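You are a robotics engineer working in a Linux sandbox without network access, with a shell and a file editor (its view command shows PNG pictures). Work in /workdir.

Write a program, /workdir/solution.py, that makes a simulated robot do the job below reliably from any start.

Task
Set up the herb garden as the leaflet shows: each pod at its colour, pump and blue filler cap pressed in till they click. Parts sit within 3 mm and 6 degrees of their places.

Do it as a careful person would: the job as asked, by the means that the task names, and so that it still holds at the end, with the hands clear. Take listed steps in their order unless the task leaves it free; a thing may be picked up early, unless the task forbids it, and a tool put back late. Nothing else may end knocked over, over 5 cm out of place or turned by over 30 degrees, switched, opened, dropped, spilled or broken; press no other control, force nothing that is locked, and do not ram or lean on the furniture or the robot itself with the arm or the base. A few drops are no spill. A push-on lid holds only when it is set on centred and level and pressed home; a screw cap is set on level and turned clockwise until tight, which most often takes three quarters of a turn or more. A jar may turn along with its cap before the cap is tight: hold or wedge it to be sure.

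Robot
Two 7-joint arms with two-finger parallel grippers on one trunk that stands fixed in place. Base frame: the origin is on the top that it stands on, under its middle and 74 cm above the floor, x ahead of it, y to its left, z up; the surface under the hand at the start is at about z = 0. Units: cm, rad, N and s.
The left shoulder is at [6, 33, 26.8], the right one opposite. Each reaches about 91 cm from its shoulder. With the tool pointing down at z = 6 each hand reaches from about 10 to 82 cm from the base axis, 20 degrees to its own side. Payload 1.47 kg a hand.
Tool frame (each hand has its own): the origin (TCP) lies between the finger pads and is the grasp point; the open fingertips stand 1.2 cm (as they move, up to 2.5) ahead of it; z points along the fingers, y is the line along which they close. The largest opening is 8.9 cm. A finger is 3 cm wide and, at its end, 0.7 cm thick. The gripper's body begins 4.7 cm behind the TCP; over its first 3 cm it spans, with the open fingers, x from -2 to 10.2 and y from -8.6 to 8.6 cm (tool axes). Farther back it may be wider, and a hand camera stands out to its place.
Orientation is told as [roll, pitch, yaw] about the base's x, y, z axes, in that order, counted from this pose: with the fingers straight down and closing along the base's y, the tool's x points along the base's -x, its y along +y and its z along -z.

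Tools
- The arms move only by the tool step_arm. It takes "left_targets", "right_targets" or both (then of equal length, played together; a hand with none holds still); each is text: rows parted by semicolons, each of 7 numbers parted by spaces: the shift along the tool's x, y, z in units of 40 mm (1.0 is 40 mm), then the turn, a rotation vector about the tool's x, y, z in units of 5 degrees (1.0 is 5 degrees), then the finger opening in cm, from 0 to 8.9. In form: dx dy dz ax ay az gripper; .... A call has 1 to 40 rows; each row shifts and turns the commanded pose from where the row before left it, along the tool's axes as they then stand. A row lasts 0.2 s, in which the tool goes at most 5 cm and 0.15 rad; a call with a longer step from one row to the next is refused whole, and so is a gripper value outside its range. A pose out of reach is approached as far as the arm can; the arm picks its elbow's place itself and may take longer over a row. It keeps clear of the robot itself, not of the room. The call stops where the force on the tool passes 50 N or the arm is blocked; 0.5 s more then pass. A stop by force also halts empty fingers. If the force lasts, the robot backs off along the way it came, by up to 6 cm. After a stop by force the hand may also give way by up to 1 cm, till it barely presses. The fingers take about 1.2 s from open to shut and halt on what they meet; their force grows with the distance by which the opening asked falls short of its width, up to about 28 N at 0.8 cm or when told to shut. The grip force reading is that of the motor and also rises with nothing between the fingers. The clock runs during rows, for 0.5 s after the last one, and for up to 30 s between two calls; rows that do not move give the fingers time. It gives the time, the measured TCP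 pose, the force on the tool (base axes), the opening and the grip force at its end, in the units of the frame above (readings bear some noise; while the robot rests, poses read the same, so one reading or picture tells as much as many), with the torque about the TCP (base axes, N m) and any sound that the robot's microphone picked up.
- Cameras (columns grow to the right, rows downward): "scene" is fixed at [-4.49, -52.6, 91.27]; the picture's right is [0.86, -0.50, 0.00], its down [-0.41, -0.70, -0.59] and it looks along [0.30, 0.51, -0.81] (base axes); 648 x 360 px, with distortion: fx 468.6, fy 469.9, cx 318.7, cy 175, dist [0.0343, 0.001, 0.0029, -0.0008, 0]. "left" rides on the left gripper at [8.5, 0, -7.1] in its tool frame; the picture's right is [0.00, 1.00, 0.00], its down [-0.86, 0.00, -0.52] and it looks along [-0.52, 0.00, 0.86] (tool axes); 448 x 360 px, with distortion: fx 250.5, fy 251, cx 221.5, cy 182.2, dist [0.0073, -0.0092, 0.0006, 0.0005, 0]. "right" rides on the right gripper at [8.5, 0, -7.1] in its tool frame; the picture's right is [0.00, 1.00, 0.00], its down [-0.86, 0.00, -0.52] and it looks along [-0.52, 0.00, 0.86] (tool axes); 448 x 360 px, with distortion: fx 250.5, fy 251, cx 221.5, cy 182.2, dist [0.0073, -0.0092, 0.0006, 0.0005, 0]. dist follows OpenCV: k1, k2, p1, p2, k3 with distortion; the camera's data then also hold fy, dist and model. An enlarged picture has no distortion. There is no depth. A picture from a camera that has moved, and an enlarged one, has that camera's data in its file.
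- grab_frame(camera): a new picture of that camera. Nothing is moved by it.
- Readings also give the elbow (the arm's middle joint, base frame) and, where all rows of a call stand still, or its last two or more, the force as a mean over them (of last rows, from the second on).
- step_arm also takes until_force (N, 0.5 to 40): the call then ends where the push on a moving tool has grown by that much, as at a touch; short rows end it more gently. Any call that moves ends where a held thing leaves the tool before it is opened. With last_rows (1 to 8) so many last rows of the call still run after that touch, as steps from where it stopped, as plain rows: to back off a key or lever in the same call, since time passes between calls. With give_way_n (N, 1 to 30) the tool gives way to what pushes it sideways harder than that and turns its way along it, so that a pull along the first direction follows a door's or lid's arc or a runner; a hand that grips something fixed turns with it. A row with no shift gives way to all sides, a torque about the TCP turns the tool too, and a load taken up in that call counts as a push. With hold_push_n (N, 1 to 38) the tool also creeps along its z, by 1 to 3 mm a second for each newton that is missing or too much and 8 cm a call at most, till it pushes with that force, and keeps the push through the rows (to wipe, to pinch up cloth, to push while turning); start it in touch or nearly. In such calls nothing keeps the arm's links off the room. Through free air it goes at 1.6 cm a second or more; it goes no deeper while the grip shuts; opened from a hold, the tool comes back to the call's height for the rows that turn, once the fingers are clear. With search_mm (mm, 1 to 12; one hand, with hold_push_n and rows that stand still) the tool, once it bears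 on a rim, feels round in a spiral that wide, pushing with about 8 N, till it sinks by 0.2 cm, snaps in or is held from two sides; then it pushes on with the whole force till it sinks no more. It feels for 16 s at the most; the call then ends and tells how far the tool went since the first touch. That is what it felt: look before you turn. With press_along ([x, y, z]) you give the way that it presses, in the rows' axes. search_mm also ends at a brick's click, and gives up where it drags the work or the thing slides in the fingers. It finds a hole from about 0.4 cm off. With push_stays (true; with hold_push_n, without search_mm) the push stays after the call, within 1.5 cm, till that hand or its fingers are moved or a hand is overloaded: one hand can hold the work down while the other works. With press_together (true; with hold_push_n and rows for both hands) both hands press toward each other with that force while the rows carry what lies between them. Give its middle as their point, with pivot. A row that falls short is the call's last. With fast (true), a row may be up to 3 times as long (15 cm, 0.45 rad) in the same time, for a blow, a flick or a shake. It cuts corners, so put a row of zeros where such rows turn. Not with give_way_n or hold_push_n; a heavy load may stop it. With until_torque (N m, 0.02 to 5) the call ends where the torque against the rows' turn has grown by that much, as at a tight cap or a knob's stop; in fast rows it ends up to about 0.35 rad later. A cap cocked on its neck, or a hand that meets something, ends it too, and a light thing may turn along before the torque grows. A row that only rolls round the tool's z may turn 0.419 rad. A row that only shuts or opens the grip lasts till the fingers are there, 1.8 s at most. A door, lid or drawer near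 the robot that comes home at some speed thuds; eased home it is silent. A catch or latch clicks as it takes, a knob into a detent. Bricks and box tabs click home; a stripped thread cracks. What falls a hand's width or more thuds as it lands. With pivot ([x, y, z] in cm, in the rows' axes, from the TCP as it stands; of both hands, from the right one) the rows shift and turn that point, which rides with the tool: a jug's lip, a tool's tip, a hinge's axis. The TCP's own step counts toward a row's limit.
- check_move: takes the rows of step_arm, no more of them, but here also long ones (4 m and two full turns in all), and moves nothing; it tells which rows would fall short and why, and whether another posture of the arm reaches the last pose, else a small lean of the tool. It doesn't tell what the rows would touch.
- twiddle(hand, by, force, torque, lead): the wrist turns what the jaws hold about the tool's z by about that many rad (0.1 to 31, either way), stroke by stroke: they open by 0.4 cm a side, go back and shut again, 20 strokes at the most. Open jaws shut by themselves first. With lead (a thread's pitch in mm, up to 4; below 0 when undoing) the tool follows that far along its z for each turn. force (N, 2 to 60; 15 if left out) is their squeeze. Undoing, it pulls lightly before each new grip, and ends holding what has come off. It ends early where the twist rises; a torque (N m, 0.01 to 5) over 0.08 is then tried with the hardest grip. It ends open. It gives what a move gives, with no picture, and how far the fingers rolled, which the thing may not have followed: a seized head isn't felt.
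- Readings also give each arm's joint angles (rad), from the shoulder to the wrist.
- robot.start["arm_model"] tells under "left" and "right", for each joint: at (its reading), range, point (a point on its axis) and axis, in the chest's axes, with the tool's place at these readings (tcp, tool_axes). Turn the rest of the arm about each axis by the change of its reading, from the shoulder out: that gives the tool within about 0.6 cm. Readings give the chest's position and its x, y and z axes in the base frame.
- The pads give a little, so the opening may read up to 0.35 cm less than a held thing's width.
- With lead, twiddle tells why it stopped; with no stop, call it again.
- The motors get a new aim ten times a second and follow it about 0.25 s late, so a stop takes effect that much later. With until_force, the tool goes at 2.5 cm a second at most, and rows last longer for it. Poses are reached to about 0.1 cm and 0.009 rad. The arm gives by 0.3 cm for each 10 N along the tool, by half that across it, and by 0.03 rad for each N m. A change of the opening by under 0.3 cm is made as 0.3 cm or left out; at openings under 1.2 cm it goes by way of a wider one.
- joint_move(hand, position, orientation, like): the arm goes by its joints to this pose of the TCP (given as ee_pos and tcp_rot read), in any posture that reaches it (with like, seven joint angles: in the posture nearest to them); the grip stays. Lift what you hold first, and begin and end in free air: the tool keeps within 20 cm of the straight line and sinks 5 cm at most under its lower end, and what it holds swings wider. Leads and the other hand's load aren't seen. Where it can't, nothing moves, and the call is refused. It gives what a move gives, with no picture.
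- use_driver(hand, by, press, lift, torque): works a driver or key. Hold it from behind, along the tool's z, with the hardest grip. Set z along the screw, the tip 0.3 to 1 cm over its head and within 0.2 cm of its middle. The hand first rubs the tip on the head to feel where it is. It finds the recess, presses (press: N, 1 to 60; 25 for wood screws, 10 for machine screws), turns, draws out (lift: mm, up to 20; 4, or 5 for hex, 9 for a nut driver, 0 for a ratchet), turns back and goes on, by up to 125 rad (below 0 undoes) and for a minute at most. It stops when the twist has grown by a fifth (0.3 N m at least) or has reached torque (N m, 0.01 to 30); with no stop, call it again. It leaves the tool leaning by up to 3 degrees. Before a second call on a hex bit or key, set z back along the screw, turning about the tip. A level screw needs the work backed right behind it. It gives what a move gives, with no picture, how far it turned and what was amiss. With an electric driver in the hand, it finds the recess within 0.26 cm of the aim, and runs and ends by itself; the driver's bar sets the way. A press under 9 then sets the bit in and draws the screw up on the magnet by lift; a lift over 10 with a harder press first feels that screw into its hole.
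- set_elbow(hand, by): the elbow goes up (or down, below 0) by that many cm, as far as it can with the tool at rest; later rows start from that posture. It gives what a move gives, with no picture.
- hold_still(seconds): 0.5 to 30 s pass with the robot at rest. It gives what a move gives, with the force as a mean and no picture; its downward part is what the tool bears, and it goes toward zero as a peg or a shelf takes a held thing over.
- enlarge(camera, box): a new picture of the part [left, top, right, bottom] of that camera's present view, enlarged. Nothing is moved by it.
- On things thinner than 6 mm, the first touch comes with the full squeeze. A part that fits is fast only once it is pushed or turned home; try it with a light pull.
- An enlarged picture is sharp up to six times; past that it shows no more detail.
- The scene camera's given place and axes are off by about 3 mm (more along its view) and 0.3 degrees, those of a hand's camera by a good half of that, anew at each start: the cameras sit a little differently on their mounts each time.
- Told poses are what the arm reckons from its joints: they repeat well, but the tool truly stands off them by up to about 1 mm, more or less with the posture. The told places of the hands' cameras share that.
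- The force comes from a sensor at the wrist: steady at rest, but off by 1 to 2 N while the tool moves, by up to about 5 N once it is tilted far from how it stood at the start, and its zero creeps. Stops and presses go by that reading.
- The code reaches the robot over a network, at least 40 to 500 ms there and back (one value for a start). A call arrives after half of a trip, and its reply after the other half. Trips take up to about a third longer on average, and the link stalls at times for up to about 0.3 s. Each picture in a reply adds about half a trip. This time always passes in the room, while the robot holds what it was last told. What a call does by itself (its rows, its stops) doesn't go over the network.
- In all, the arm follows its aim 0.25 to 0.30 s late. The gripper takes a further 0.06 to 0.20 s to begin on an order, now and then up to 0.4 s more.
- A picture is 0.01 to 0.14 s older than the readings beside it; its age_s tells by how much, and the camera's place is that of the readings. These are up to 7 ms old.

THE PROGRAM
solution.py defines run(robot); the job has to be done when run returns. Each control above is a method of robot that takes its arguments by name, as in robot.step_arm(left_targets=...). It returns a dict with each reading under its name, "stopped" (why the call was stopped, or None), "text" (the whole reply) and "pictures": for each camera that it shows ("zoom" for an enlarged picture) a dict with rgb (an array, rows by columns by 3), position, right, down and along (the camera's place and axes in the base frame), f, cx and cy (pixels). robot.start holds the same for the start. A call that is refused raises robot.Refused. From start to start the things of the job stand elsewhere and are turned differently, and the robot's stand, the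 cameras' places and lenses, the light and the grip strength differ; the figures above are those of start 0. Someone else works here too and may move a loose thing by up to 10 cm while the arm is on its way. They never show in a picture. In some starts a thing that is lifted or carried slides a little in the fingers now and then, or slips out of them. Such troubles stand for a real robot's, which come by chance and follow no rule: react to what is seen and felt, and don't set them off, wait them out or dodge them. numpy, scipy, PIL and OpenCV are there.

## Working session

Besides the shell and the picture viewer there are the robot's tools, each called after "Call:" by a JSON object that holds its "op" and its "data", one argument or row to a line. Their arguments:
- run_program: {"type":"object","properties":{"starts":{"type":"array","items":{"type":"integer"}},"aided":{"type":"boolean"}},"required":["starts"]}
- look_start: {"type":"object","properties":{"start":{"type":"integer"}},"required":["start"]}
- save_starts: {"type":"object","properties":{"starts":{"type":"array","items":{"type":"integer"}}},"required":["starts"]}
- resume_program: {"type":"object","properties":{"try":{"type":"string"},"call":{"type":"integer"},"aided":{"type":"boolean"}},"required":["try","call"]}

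Start 0 reads:
clock: 0.0
left_ee_pos: [38.17, 8.88, 34.99]
left_tcp_rot: [0.0, 0.0, 0.0]
left_force: [0.0, 0.0, 0.0]
left_ft_torque: [0.0, 0.0, 0.0]
left_finger_gap: 8.87
left_gripper_force: 0.0
left_joint angles: [0.801, -0.26, -0.134, 1.958, -0.035, 1.44, -2.464]
left_elbow: [4.79, 35.29, 56.5]
right_ee_pos: [42.74, -25.95, 31.58]
right_tcp_rot: [0.0, 0.0, 0.0]
right_force: [0.0, 0.0, 0.0]
right_ft_torque: [0.0, 0.0, 0.0]
right_finger_gap: 8.87
right_gripper_force: 0.1
right_joint angles: [1.482, -0.742, -0.922, 2.105, -0.567, 1.548, -2.414]
right_elbow: [8.61, -50.79, 50.59]
chest position: [0.01, 0.0, 26.81]
chest axes: [[1.0, 0.0001, 0.0], [-0.0001, 1.0, 0.0], [0.0, 0.0, 1.0]]
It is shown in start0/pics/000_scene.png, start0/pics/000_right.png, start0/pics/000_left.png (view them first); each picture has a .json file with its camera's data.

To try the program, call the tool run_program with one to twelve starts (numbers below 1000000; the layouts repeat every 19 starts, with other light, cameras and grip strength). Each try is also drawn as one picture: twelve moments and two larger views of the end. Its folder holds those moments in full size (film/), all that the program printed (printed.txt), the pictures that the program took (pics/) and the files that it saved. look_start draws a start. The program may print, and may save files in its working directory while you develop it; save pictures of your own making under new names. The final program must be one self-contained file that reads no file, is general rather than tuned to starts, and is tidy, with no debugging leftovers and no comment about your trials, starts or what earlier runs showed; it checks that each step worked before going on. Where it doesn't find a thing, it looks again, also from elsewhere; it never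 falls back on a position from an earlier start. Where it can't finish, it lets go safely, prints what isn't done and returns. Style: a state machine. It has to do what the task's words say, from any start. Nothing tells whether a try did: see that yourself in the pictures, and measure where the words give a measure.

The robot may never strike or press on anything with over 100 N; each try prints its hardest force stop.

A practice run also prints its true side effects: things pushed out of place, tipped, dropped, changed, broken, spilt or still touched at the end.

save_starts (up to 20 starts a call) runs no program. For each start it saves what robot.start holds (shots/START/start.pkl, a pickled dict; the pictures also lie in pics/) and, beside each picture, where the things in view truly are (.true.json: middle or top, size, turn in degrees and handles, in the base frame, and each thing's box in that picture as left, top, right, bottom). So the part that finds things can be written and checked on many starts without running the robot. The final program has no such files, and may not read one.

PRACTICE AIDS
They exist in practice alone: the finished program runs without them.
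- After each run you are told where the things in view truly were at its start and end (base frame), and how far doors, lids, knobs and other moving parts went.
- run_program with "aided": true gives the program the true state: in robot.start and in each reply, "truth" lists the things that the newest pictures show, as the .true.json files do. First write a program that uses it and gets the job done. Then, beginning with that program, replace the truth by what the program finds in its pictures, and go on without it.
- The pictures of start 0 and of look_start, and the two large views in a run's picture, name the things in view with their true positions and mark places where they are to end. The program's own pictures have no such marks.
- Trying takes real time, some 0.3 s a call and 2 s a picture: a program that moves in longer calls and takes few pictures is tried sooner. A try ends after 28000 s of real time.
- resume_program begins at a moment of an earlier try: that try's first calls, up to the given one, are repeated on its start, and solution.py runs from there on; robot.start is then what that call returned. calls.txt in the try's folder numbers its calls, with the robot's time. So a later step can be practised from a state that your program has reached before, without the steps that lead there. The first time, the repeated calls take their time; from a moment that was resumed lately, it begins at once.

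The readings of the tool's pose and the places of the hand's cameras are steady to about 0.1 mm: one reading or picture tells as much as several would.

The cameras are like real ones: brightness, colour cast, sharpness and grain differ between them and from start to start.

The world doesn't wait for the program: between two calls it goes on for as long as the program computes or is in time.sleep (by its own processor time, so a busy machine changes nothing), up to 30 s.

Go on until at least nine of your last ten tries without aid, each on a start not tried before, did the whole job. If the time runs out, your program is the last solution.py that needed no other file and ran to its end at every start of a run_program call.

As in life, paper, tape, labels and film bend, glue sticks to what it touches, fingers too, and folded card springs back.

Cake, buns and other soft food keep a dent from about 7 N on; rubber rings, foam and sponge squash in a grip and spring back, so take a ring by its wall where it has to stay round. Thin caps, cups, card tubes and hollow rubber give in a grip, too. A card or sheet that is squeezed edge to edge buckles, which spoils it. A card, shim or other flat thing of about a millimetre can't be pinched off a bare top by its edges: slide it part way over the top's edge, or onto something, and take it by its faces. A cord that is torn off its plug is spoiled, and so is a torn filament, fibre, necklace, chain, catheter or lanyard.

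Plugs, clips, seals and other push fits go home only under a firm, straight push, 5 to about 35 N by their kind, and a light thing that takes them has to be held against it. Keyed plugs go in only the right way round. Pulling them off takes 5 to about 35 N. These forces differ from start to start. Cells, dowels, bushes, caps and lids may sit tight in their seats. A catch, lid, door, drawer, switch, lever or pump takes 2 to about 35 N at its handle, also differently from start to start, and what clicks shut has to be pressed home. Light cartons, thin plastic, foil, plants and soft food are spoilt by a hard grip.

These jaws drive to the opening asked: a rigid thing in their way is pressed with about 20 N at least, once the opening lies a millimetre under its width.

```bash
cd /workdir; ls -laR . | head -50; cat start0/pics/*.json; nproc; python3 --version
```

```text
.:
total 16
drwxr-xr-x  4 agent agent 4096 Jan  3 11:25 .
drwxr-xr-x 22 root  root  4096 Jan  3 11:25 ..
drwxr-xr-x  2 agent agent 4096 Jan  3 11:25 pics
drwxr-xr-x  3 agent agent 4096 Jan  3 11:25 start0

./pics:
total 8
drwxr-xr-x 2 agent agent 4096 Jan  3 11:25 .
drwxr-xr-x 4 agent agent 4096 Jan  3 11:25 ..

./start0:
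total 12
drwxr-xr-x 3 agent agent 4096 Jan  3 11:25 .
drwxr-xr-x 4 agent agent 4096 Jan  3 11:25 ..
drwxr-xr-x 2 agent agent 4096 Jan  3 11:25 pics

./start0/pics:
total 872
drwxr-xr-x 2 agent agent   4096 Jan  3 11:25 .
drwxr-xr-x 3 agent agent   4096 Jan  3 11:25 ..
-rw-r--r-- 1 agent agent    271 Jan  1  1970 000_left.json
-rw-r--r-- 1 agent agent 248125 Jan  1  1970 000_left.png
-rw-r--r-- 1 agent agent    270 Jan  1  1970 000_right.json
-rw-r--r-- 1 agent agent 238277 Jan  1  1970 000_right.png
-rw-r--r-- 1 agent agent    271 Jan  1  1970 000_scene.json
-rw-r--r-- 1 agent agent 378179 Jan  1  1970 000_scene.png
{"position": [29.59, 8.82, 42.01], "right": [-0.0011, 1.0, -0.0011], "down": [0.8563, 0.0015, 0.5165], "along": [0.5165, -0.0003, -0.8563], "f": 250.5, "cx": 221.5, "cy": 182.2, "fy": 251.0, "dist": [0.0073, -0.0092, 0.0006, 0.0005, 0], "model": "radial", "age_s": 0.029}{"position": [34.25, -25.96, 38.59], "right": [-0.0003, 1.0, -0.0013], "down": [0.8566, 0.001, 0.516], "along": [0.516, -0.0009, -0.8566], "f": 250.5, "cx": 221.5, "cy": 182.2, "fy": 251.0, "dist": [0.0073, -0.0092, 0.0006, 0.0005, 0], "model": "radial", "age_s": 0.045}{"position": [-4.49, -52.6, 91.27], "right": [0.8648, -0.5021, 0.0], "down": [-0.4053, -0.698, -0.5903], "along": [0.2964, 0.5105, -0.8072], "f": 468.6, "cx": 318.7, "cy": 175.0, "fy": 469.9, "dist": [0.0343, 0.001, 0.0029, -0.0008, 0], "model": "radial", "age_s": 0.021}2
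Python 3.13.15
```

View /workdir/start0/pics/000_scene.png

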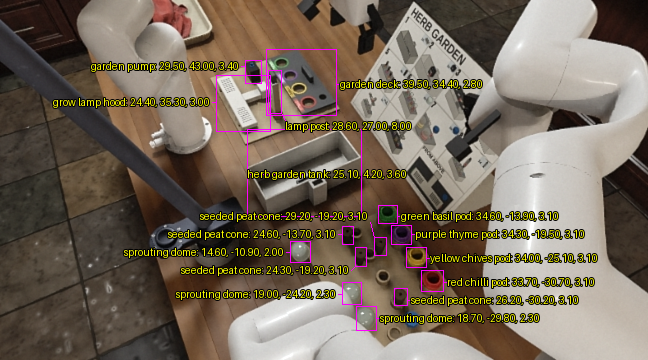

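View /workdir/start0/pics/000_right.png

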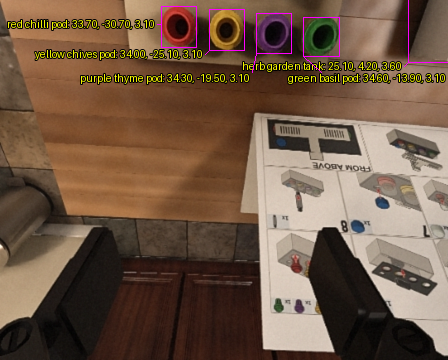

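View /workdir/start0/pics/000_left.png

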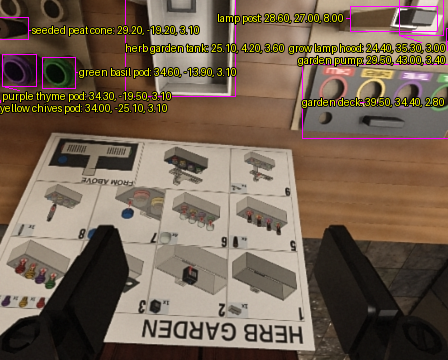

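Call:
{"op": "save_starts", "data": {
  "starts": [0,1,2,3,4,5,6,7,8,9,10,11,12,13,14,15,16,17,18]
}}

```text
shots/0: start.pkl, pics/000_scene.true.json, pics/000_right.true.json, pics/000_left.true.json
shots/1: start.pkl, pics/000_scene.true.json, pics/000_right.true.json, pics/000_left.true.json
shots/2: start.pkl, pics/000_scene.true.json, pics/000_right.true.json, pics/000_left.true.json
shots/3: start.pkl, pics/000_scene.true.json, pics/000_right.true.json, pics/000_left.true.json
shots/4: start.pkl, pics/000_scene.true.json, pics/000_right.true.json, pics/000_left.true.json
shots/5: start.pkl, pics/000_scene.true.json, pics/000_right.true.json, pics/000_left.true.json
shots/6: start.pkl, pics/000_scene.true.json, pics/000_right.true.json, pics/000_left.true.json
shots/7: start.pkl, pics/000_scene.true.json, pics/000_right.true.json, pics/000_left.true.json
shots/8: start.pkl, pics/000_scene.true.json, pics/000_right.true.json, pics/000_left.true.json
shots/9: start.pkl, pics/000_scene.true.json, pics/000_right.true.json, pics/000_left.true.json
shots/10: start.pkl, pics/000_scene.true.json, pics/000_right.true.json, pics/000_left.true.json
shots/11: start.pkl, pics/000_scene.true.json, pics/000_right.true.json, pics/000_left.true.json
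shots/12: start.pkl, pics/000_scene.true.json, pics/000_right.true.json, pics/000_left.true.json
shots/13: start.pkl, pics/000_scene.true.json, pics/000_right.true.json, pics/000_left.true.json
shots/14: start.pkl, pics/000_scene.true.json, pics/000_right.true.json, pics/000_left.true.json
shots/15: start.pkl, pics/000_scene.true.json, pics/000_right.true.json, pics/000_left.true.json
shots/16: start.pkl, pics/000_scene.true.json, pics/000_right.true.json, pics/000_left.true.json
shots/17: start.pkl, pics/000_scene.true.json, pics/000_right.true.json, pics/000_left.true.json
shots/18: start.pkl, pics/000_scene.true.json, pics/000_right.true.json, pics/000_left.true.json
```

```bash
cd /workdir; ls -R shots | head -40; cat shots/0/pics/*scene*.true.json
```

```text
shots:
0
1
10
11
12
13
14
15
16
17
18
2
3
4
5
6
7
8
9

shots/0:
pics
start.pkl

shots/0/pics:
000_left.json
000_left.png
000_left.true.json
000_right.json
000_right.png
000_right.true.json
000_scene.json
000_scene.png
000_scene.true.json

shots/1:
pics
start.pkl

{"time_s": 0.0, "things": [{"name": "herb garden tank", "centre": [25.1, 4.2, 3.6], "size": [24.0, 12.4, 7.2], "yaw": 179.0, "tilt": 0, "foot_top_z": [0.0, 7.2], "box": [247, 129, 361, 216]}, {"name": "garden deck", "centre": [39.5, 34.4, 2.8], "size": [24.0, 10.0, 3.5], "yaw": -93.0, "tilt": 0, "foot_top_z": [1.0, 4.5], "box": [266, 49, 336, 115]}, {"name": "green basil pod", "centre": [34.6, -13.9, 3.1], "size": [4.0, 4.0, 4.3], "yaw": -93.0, "tilt": 0, "foot_top_z": [0.9, 5.2], "box": [378, 205, 397, 223]}, {"name": "seeded peat cone", "centre": [24.6, -13.7, 3.1], "size": [2.4, 2.4, 4.6], "yaw": 148.0, "tilt": 0, "foot_top_z": [0.8, 5.4], "box": [342, 226, 353, 244]}, {"name": "sprouting dome", "centre": [14.6, -10.9, 2.0], "size": [4.0, 4.0, 3.0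], "yaw": -147.0, "tilt": 16, "foot_top_z": [-0.2, 4.2], "box": [290, 241, 310, 262]}, {"name": "purple thyme pod", "centre": [34.3, -19.5, 3.1], "size": [4.0, 4.0, 4.3], "yaw": -93.0, "tilt": 0, "foot_top_z": [0.9, 5.2], "box": [391, 225, 411, 244]}, {"name": "seeded peat cone", "centre": [24.3, -19.2, 3.1], "size": [2.4, 2.4, 4.6], "yaw": -101.0, "tilt": 0, "foot_top_z": [0.8, 5.4], "box": [355, 247, 366, 266]}, {"name": "yellow chives pod", "centre": [34.0, -25.1, 3.1], "size": [4.0, 4.0, 4.3], "yaw": -93.0, "tilt": 0, "foot_top_z": [0.9, 5.2], "box": [406, 247, 426, 267]}, {"name": "seeded peat cone", "centre": [29.2, -19.2, 3.1], "size": [2.4, 2.4, 4.6], "yaw": 42.0, "tilt": 0, "foot_top_z": [0.8, 5.4], "box": [374, 237, 386, 255]}, {"name": "sprouting dome", "centre": [19.0, -24.2, 2.3], "size": [4.0, 4.0, 3.0], "yaw": -93.0, "tilt": 0, "foot_top_z": [0.8, 3.8], "box": [342, 282, 361, 304]}, {"name": "red chilli pod", "centre": [33.7, -30.7, 3.1], "size": [4.0, 4.0, 4.3], "yaw": -93.0, "tilt": 0, "foot_top_z": [0.9, 5.2], "box": [421, 270, 443, 291]}, {"name": "seeded peat cone", "centre": [26.2, -30.2, 3.1], "size": [2.4, 2.4, 4.6], "yaw": -93.0, "tilt": 0, "foot_top_z": [0.8, 5.4], "box": [394, 288, 407, 305]}, {"name": "sprouting dome", "centre": [18.7, -29.8, 2.3], "size": [4.0, 4.0, 3.0], "yaw": -93.0, "tilt": 0, "foot_top_z": [0.8, 3.8], "box": [356, 306, 376, 330]}, {"name": "lamp post", "centre": [28.6, 27.0, 8.0], "size": [2.8, 1.8, 14.4], "yaw": -93.0, "tilt": 0, "foot_top_z": [0.8, 15.2], "box": [268, 70, 281, 113]}, {"name": "grow lamp hood", "centre": [24.4, 35.3, 3.0], "size": [20.0, 11.0, 2.9], "yaw": -93.0, "tilt": 0, "foot_top_z": [1.5, 4.4], "box": [216, 75, 270, 131]}, {"name": "garden pump", "centre": [29.5, 43.0, 3.4], "size": [4.0, 2.8, 5.2],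 "yaw": -93.0, "tilt": 0, "foot_top_z": [0.8, 6.0], "box": [245, 60, 261, 83]}]}
```

```bash
cd /workdir; python3 -c "
import pickle,json,glob
s=pickle.load(open('shots/0/start.pkl','rb'))
for k,v in s.items():
    if k=='pictures':
        for c,p in v.items(): print(c,{a:(b if a!='rgb' else b.shape) for a,b in p.items()})
    else: print(k,repr(v)[:2500])
for st in range(19):
    seen={}
    for c in ['scene','left','right']:
        for t in json.load(open(f'shots/{st}/pics/000_{c}.true.json'))['things']:
            seen[(t['name'],tuple(t['centre']))]=t
    if st<3:
      print('---',st)
      for k,t in sorted(seen.items()): print(t['name'],t['centre'],t['size'],t['yaw'],t['tilt'],t['foot_top_z'],{a:b for a,b in t.items() if a not in('name','centre','size','yaw','tilt','foot_top_z','box')})
"
python3 -c "
from PIL import Image
W=Image.new('RGB',(648*3,360*4))
for i in range(12): W.paste(Image.open(f'/workdir/shots/{i}/pics/000_scene.png'),(648*(i%3),360*(i//3)))
W.save('/tmp/a.png')
W=Image.new('RGB',(648*3,360*3))
for i in range(12,19): W.paste(Image.open(f'/workdir/shots/{i}/pics/000_scene.png'),(648*((i-12)%3),360*((i-12)//3)))
W.save('/tmp/b.png')
"
```

```text
stopped None
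text 'clock: 0.0\nleft_ee_pos: [38.17, 8.88, 34.99]\nleft_tcp_rot: [0.0, 0.0, 0.0]\nleft_force: [0.0, 0.0, 0.0]\nleft_ft_torque: [0.0, 0.0, 0.0]\nleft_finger_gap: 8.87\nleft_gripper_force: 0.0\nleft_joint angles: [0.801, -0.26, -0.134, 1.958, -0.035, 1.44, -2.464]\nleft_elbow: [4.79, 35.29, 56.5]\nright_ee_pos: [42.74, -25.95, 31.58]\nright_tcp_rot: [0.0, 0.0, 0.0]\nright_force: [0.0, 0.0, 0.0]\nright_ft_torque: [0.0, 0.0, 0.0]\nright_finger_gap: 8.87\nright_gripper_force: 0.1\nright_joint angles: [1.482, -0.742, -0.922, 2.105, -0.567, 1.548, -2.414]\nright_elbow: [8.61, -50.79, 50.59]\nchest position: [0.01, 0.0, 26.81]\nchest axes: [[1.0, 0.0001, 0.0], [-0.0001, 1.0, 0.0], [0.0, 0.0, 1.0]]'
clock 0.0
left_ee_pos [38.17, 8.88, 34.99]
left_tcp_rot [0.0, 0.0, 0.0]
left_force [0.0, 0.0, 0.0]
left_ft_torque [0.0, 0.0, 0.0]
left_finger_gap 8.87
left_gripper_force 0.0
left_joint angles [0.801, -0.26, -0.134, 1.958, -0.035, 1.44, -2.464]
left_elbow [4.79, 35.29, 56.5]
right_ee_pos [42.74, -25.95, 31.58]
right_tcp_rot [0.0, 0.0, 0.0]
right_force [0.0, 0.0, 0.0]
right_ft_torque [0.0, 0.0, 0.0]
right_finger_gap 8.87
right_gripper_force 0.1
right_joint angles [1.482, -0.742, -0.922, 2.105, -0.567, 1.548, -2.414]
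right_elbow [8.61, -50.79, 50.59]
chest position [0.01, 0.0, 26.81]
chest axes [[1.0, 0.0001, 0.0], [-0.0001, 1.0, 0.0], [0.0, 0.0, 1.0]]
scene {'position': array([ -4.49, -52.6 ,  91.27]), 'right': array([ 0.8648, -0.5021,  0.    ]), 'down': array([-0.4053, -0.698 , -0.5903]), 'along': array([ 0.2964,  0.5105, -0.8072]), 'f': 468.6, 'cx': 318.7, 'cy': 175.0, 'fy': 469.9, 'dist': array([ 0.0343,  0.001 ,  0.0029, -0.0008,  0.    ]), 'model': 'radial', 'age_s': 0.021, 'rgb': (360, 648, 3)}
right {'position': array([ 34.25, -25.96,  38.59]), 'right': array([-3.0e-04,  1.0e+00, -1.3e-03]), 'down': array([0.8566, 0.001 , 0.516 ]), 'along': array([ 0.516 , -0.0009, -0.8566]), 'f': 250.5, 'cx': 221.5, 'cy': 182.2, 'fy': 251.0, 'dist': array([ 0.0073, -0.0092,  0.0006,  0.0005,  0.    ]), 'model': 'radial', 'age_s': 0.045, 'rgb': (360, 448, 3)}
left {'position': array([29.59,  8.82, 42.01]), 'right': array([-0.0011,  1.    , -0.0011]), 'down': array([0.8563, 0.0015, 0.5165]), 'along': array([ 5.165e-01, -3.000e-04, -8.563e-01]), 'f': 250.5, 'cx': 221.5, 'cy': 182.2, 'fy': 251.0, 'dist': array([ 0.0073, -0.0092,  0.0006,  0.0005,  0.    ]), 'model': 'radial', 'age_s': 0.029, 'rgb': (360, 448, 3)}
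arm_model {'left': {'at': [0.80163, -0.25918, -0.13474, 1.95878, -0.03526, 1.4399, -2.46528], 'range': [[-3.05433, 3.05433], [-2.02458, 2.05949], [-3.05433, 3.05433], [-0.05236, 3.15905], [-3.05433, 3.05433], [-1.65806, 3.10669], [-3.05433, 3.05433]], 'point': [[6.0, 33.0, 0.0], [6.0, 33.0, 0.0], [0.78, 38.4, 28.32], [4.78, 35.27, 29.66], [32.23, 13.61, 32.86], [32.23, 13.61, 32.86], [38.16, 8.86, 23.16]], 'axis': [[0.0, 0.0, -1.0], [0.7185, 0.6955, 0.0], [0.1783, -0.1842, -0.9666], [0.6217, 0.7825, -0.0344], [-0.7734, 0.6203, 0.1306], [0.6257, 0.7801, 0.0005], [-0.0002, -0.0004, 1.0]], 'slides': [False, False, False, False, False, False, False], 'tcp': [38.16, 8.86, 8.18], 'tool_axes': [[-1.0, -0.0003, -0.0002], [-0.0003, 1.0, 0.0004], [0.0002, 0.0004, -1.0]]}, 'right': {'at': [1.48213, -0.74176, -0.92101, 2.10504, -0.56776, 1.54741, -2.41396], 'range': [[-3.05433, 3.05433], [-2.02458, 2.05949], [-3.05433, 3.05433], [-0.05236, 3.15905], [-3.05433, 3.05433], [-1.65806, 3.10669], [-3.05433, 3.05433]], 'point': [[6.0, -33.0, 0.0], [6.0, -33.0, 0.0], [4.25, -52.72, 21.61], [8.62, -50.75, 23.75], [37.09, -31.01, 29.47], [37.09, -31.01, 29.47], [42.76, -25.96, 19.77]], 'axis': [[0.0, 0.0, 1.0], [-0.9961, 0.0885, 0.0], [-0.0598, -0.6729, 0.7373], [-0.5508, 0.6383, 0.5379], [0.747, 0.6644, -0.0236], [-0.6646, 0.7472, 0.0003], [-0.0003, 0.0001, -1.0]], 'slides': [False, False, False, False, False, False, False], 'tcp': [42.76, -25.96, 4.79], 'tool_axes': [[-1.0, 0.0007, 0.0003], [0.0007, 1.0, 0.0001], [-0.0003, 0.0001, -1.0]]}}
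--- 0
garden deck [39.5, 34.4, 2.8] [24.0, 10.0, 3.5] -93.0 0 [1.0, 4.5] {}
garden pump [29.5, 43.0, 3.4] [4.0, 2.8, 5.2] -93.0 0 [0.8, 6.0] {}
green basil pod [34.6, -13.9, 3.1] [4.0, 4.0, 4.3] -93.0 0 [0.9, 5.2] {}
grow lamp hood [24.4, 35.3, 3.0] [20.0, 11.0, 2.9] -93.0 0 [1.5, 4.4] {}
herb garden tank [25.1, 4.2, 3.6] [24.0, 12.4, 7.2] 179.0 0 [0.0, 7.2] {}
lamp post [28.6, 27.0, 8.0] [2.8, 1.8, 14.4] -93.0 0 [0.8, 15.2] {}
purple thyme pod [34.3, -19.5, 3.1] [4.0, 4.0, 4.3] -93.0 0 [0.9, 5.2] {}
red chilli pod [33.7, -30.7, 3.1] [4.0, 4.0, 4.3] -93.0 0 [0.9, 5.2] {}
seeded peat cone [24.3, -19.2, 3.1] [2.4, 2.4, 4.6] -101.0 0 [0.8, 5.4] {}
seeded peat cone [24.6, -13.7, 3.1] [2.4, 2.4, 4.6] 148.0 0 [0.8, 5.4] {}
seeded peat cone [26.2, -30.2, 3.1] [2.4, 2.4, 4.6] -93.0 0 [0.8, 5.4] {}
seeded peat cone [29.2, -19.2, 3.1] [2.4, 2.4, 4.6] 42.0 0 [0.8, 5.4] {}
sprouting dome [14.6, -10.9, 2.0] [4.0, 4.0, 3.0] -147.0 16 [-0.2, 4.2] {}
sprouting dome [18.7, -29.8, 2.3] [4.0, 4.0, 3.0] -93.0 0 [0.8, 3.8] {}
sprouting dome [19.0, -24.2, 2.3] [4.0, 4.0, 3.0] -93.0 0 [0.8, 3.8] {}
yellow chives pod [34.0, -25.1, 3.1] [4.0, 4.0, 4.3] -93.0 0 [0.9, 5.2] {}
--- 1
garden deck [37.6, 46.4, 2.8] [24.0, 10.0, 3.5] -85.0 0 [1.0, 4.5] {}
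green basil pod [39.7, -2.1, 3.1] [4.0, 4.0, 4.3] -85.0 0 [0.9, 5.2] {}
grow lamp hood [22.6, 45.1, 3.0] [20.0, 11.0, 2.9] -85.0 0 [1.5, 4.4] {}
herb garden tank [25.8, 15.7, 3.6] [24.0, 12.4, 7.2] 34.0 0 [0.0, 7.2] {}
lamp post [27.8, 37.6, 8.0] [2.8, 1.8, 14.4] -85.0 0 [0.8, 15.2] {}
purple thyme pod [40.1, -7.7, 3.1] [4.0, 4.0, 4.3] -85.0 0 [0.9, 5.2] {}
red chilli pod [41.1, -18.8, 3.1] [4.0, 4.0, 4.3] -85.0 0 [0.9, 5.2] {}
seeded peat cone [27.3, -13.8, 3.1] [2.4, 2.4, 4.6] -129.0 0 [0.8, 5.4] {}
seeded peat cone [32.2, -2.7, 3.1] [2.4, 2.4, 4.6] -85.0 0 [0.8, 5.4] {}
seeded peat cone [32.7, -8.3, 3.1] [2.4, 2.4, 4.6] -85.0 0 [0.8, 5.4] {}
seeded peat cone [33.6, -19.5, 3.1] [2.4, 2.4, 4.6] -85.0 0 [0.8, 5.4] {}
sprouting dome [20.7, -12.6, 2.1] [4.0, 4.0, 3.0] 120.0 21 [-0.2, 4.4] {}
sprouting dome [26.1, -20.1, 2.3] [4.0, 4.0, 3.0] -85.0 0 [0.8, 3.8] {}
sprouting dome [26.5, -1.0, 2.3] [4.0, 4.0, 3.0] -176.0 0 [0.8, 3.8] {}
sprouting dome [42.8, -25.1, 2.3] [4.0, 4.0, 3.0] 7.0 0 [0.8, 3.8] {}
yellow chives pod [40.6, -13.2, 3.1] [4.0, 4.0, 4.3] -85.0 0 [0.9, 5.2] {}
--- 2
garden deck [46.9, 34.6, 2.7] [24.0, 10.0, 3.5] -20.0 4 [-0.1, 5.4] {}
green basil pod [35.9, -16.7, 3.1] [4.0, 4.0, 4.3] -93.0 0 [0.9, 5.2] {}
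grow lamp hood [26.6, 32.0, 3.0] [20.0, 11.0, 2.9] -97.0 0 [1.5, 4.4] {}
herb garden tank [27.5, 6.2, 3.6] [24.0, 12.4, 7.2] -172.0 0 [0.0, 7.2] {}
lamp post [30.3, 23.5, 8.0] [2.8, 1.8, 14.4] -97.0 0 [0.8, 15.2] {}
purple thyme pod [35.6, -22.3, 3.1] [4.0, 4.0, 4.3] -93.0 0 [0.9, 5.2] {}
red chilli pod [35.0, -33.4, 3.1] [4.0, 4.0, 4.3] -93.0 0 [0.9, 5.2] {}
seeded peat cone [25.5, -28.2, 3.1] [2.4, 2.4, 4.6] -36.0 0 [0.8, 5.4] {}
seeded peat cone [27.5, -33.0, 3.1] [2.4, 2.4, 4.6] -93.0 0 [0.8, 5.4] {}
seeded peat cone [28.4, -16.2, 3.1] [2.4, 2.4, 4.6] -93.0 0 [0.8, 5.4] {}
seeded peat cone [30.7, -20.5, 3.1] [2.4, 2.4, 4.6] 18.0 0 [0.8, 5.4] {}
sprouting dome [14.7, -39.9, 1.9] [4.0, 4.0, 3.0] -41.0 14 [-0.1, 3.9] {}
sprouting dome [18.6, -15.2, 2.3] [4.0, 4.0, 3.0] -113.0 0 [0.8, 3.8] {}
sprouting dome [20.5, -26.5, 2.3] [4.0, 4.0, 3.0] -20.0 0 [0.8, 3.8] {}
sprouting dome [34.9, -40.2, 2.3] [4.0, 4.0, 3.0] -81.0 0 [0.8, 3.8] {}
yellow chives pod [35.3, -27.8, 3.1] [4.0, 4.0, 4.3] -93.0 0 [0.9, 5.2] {}
```

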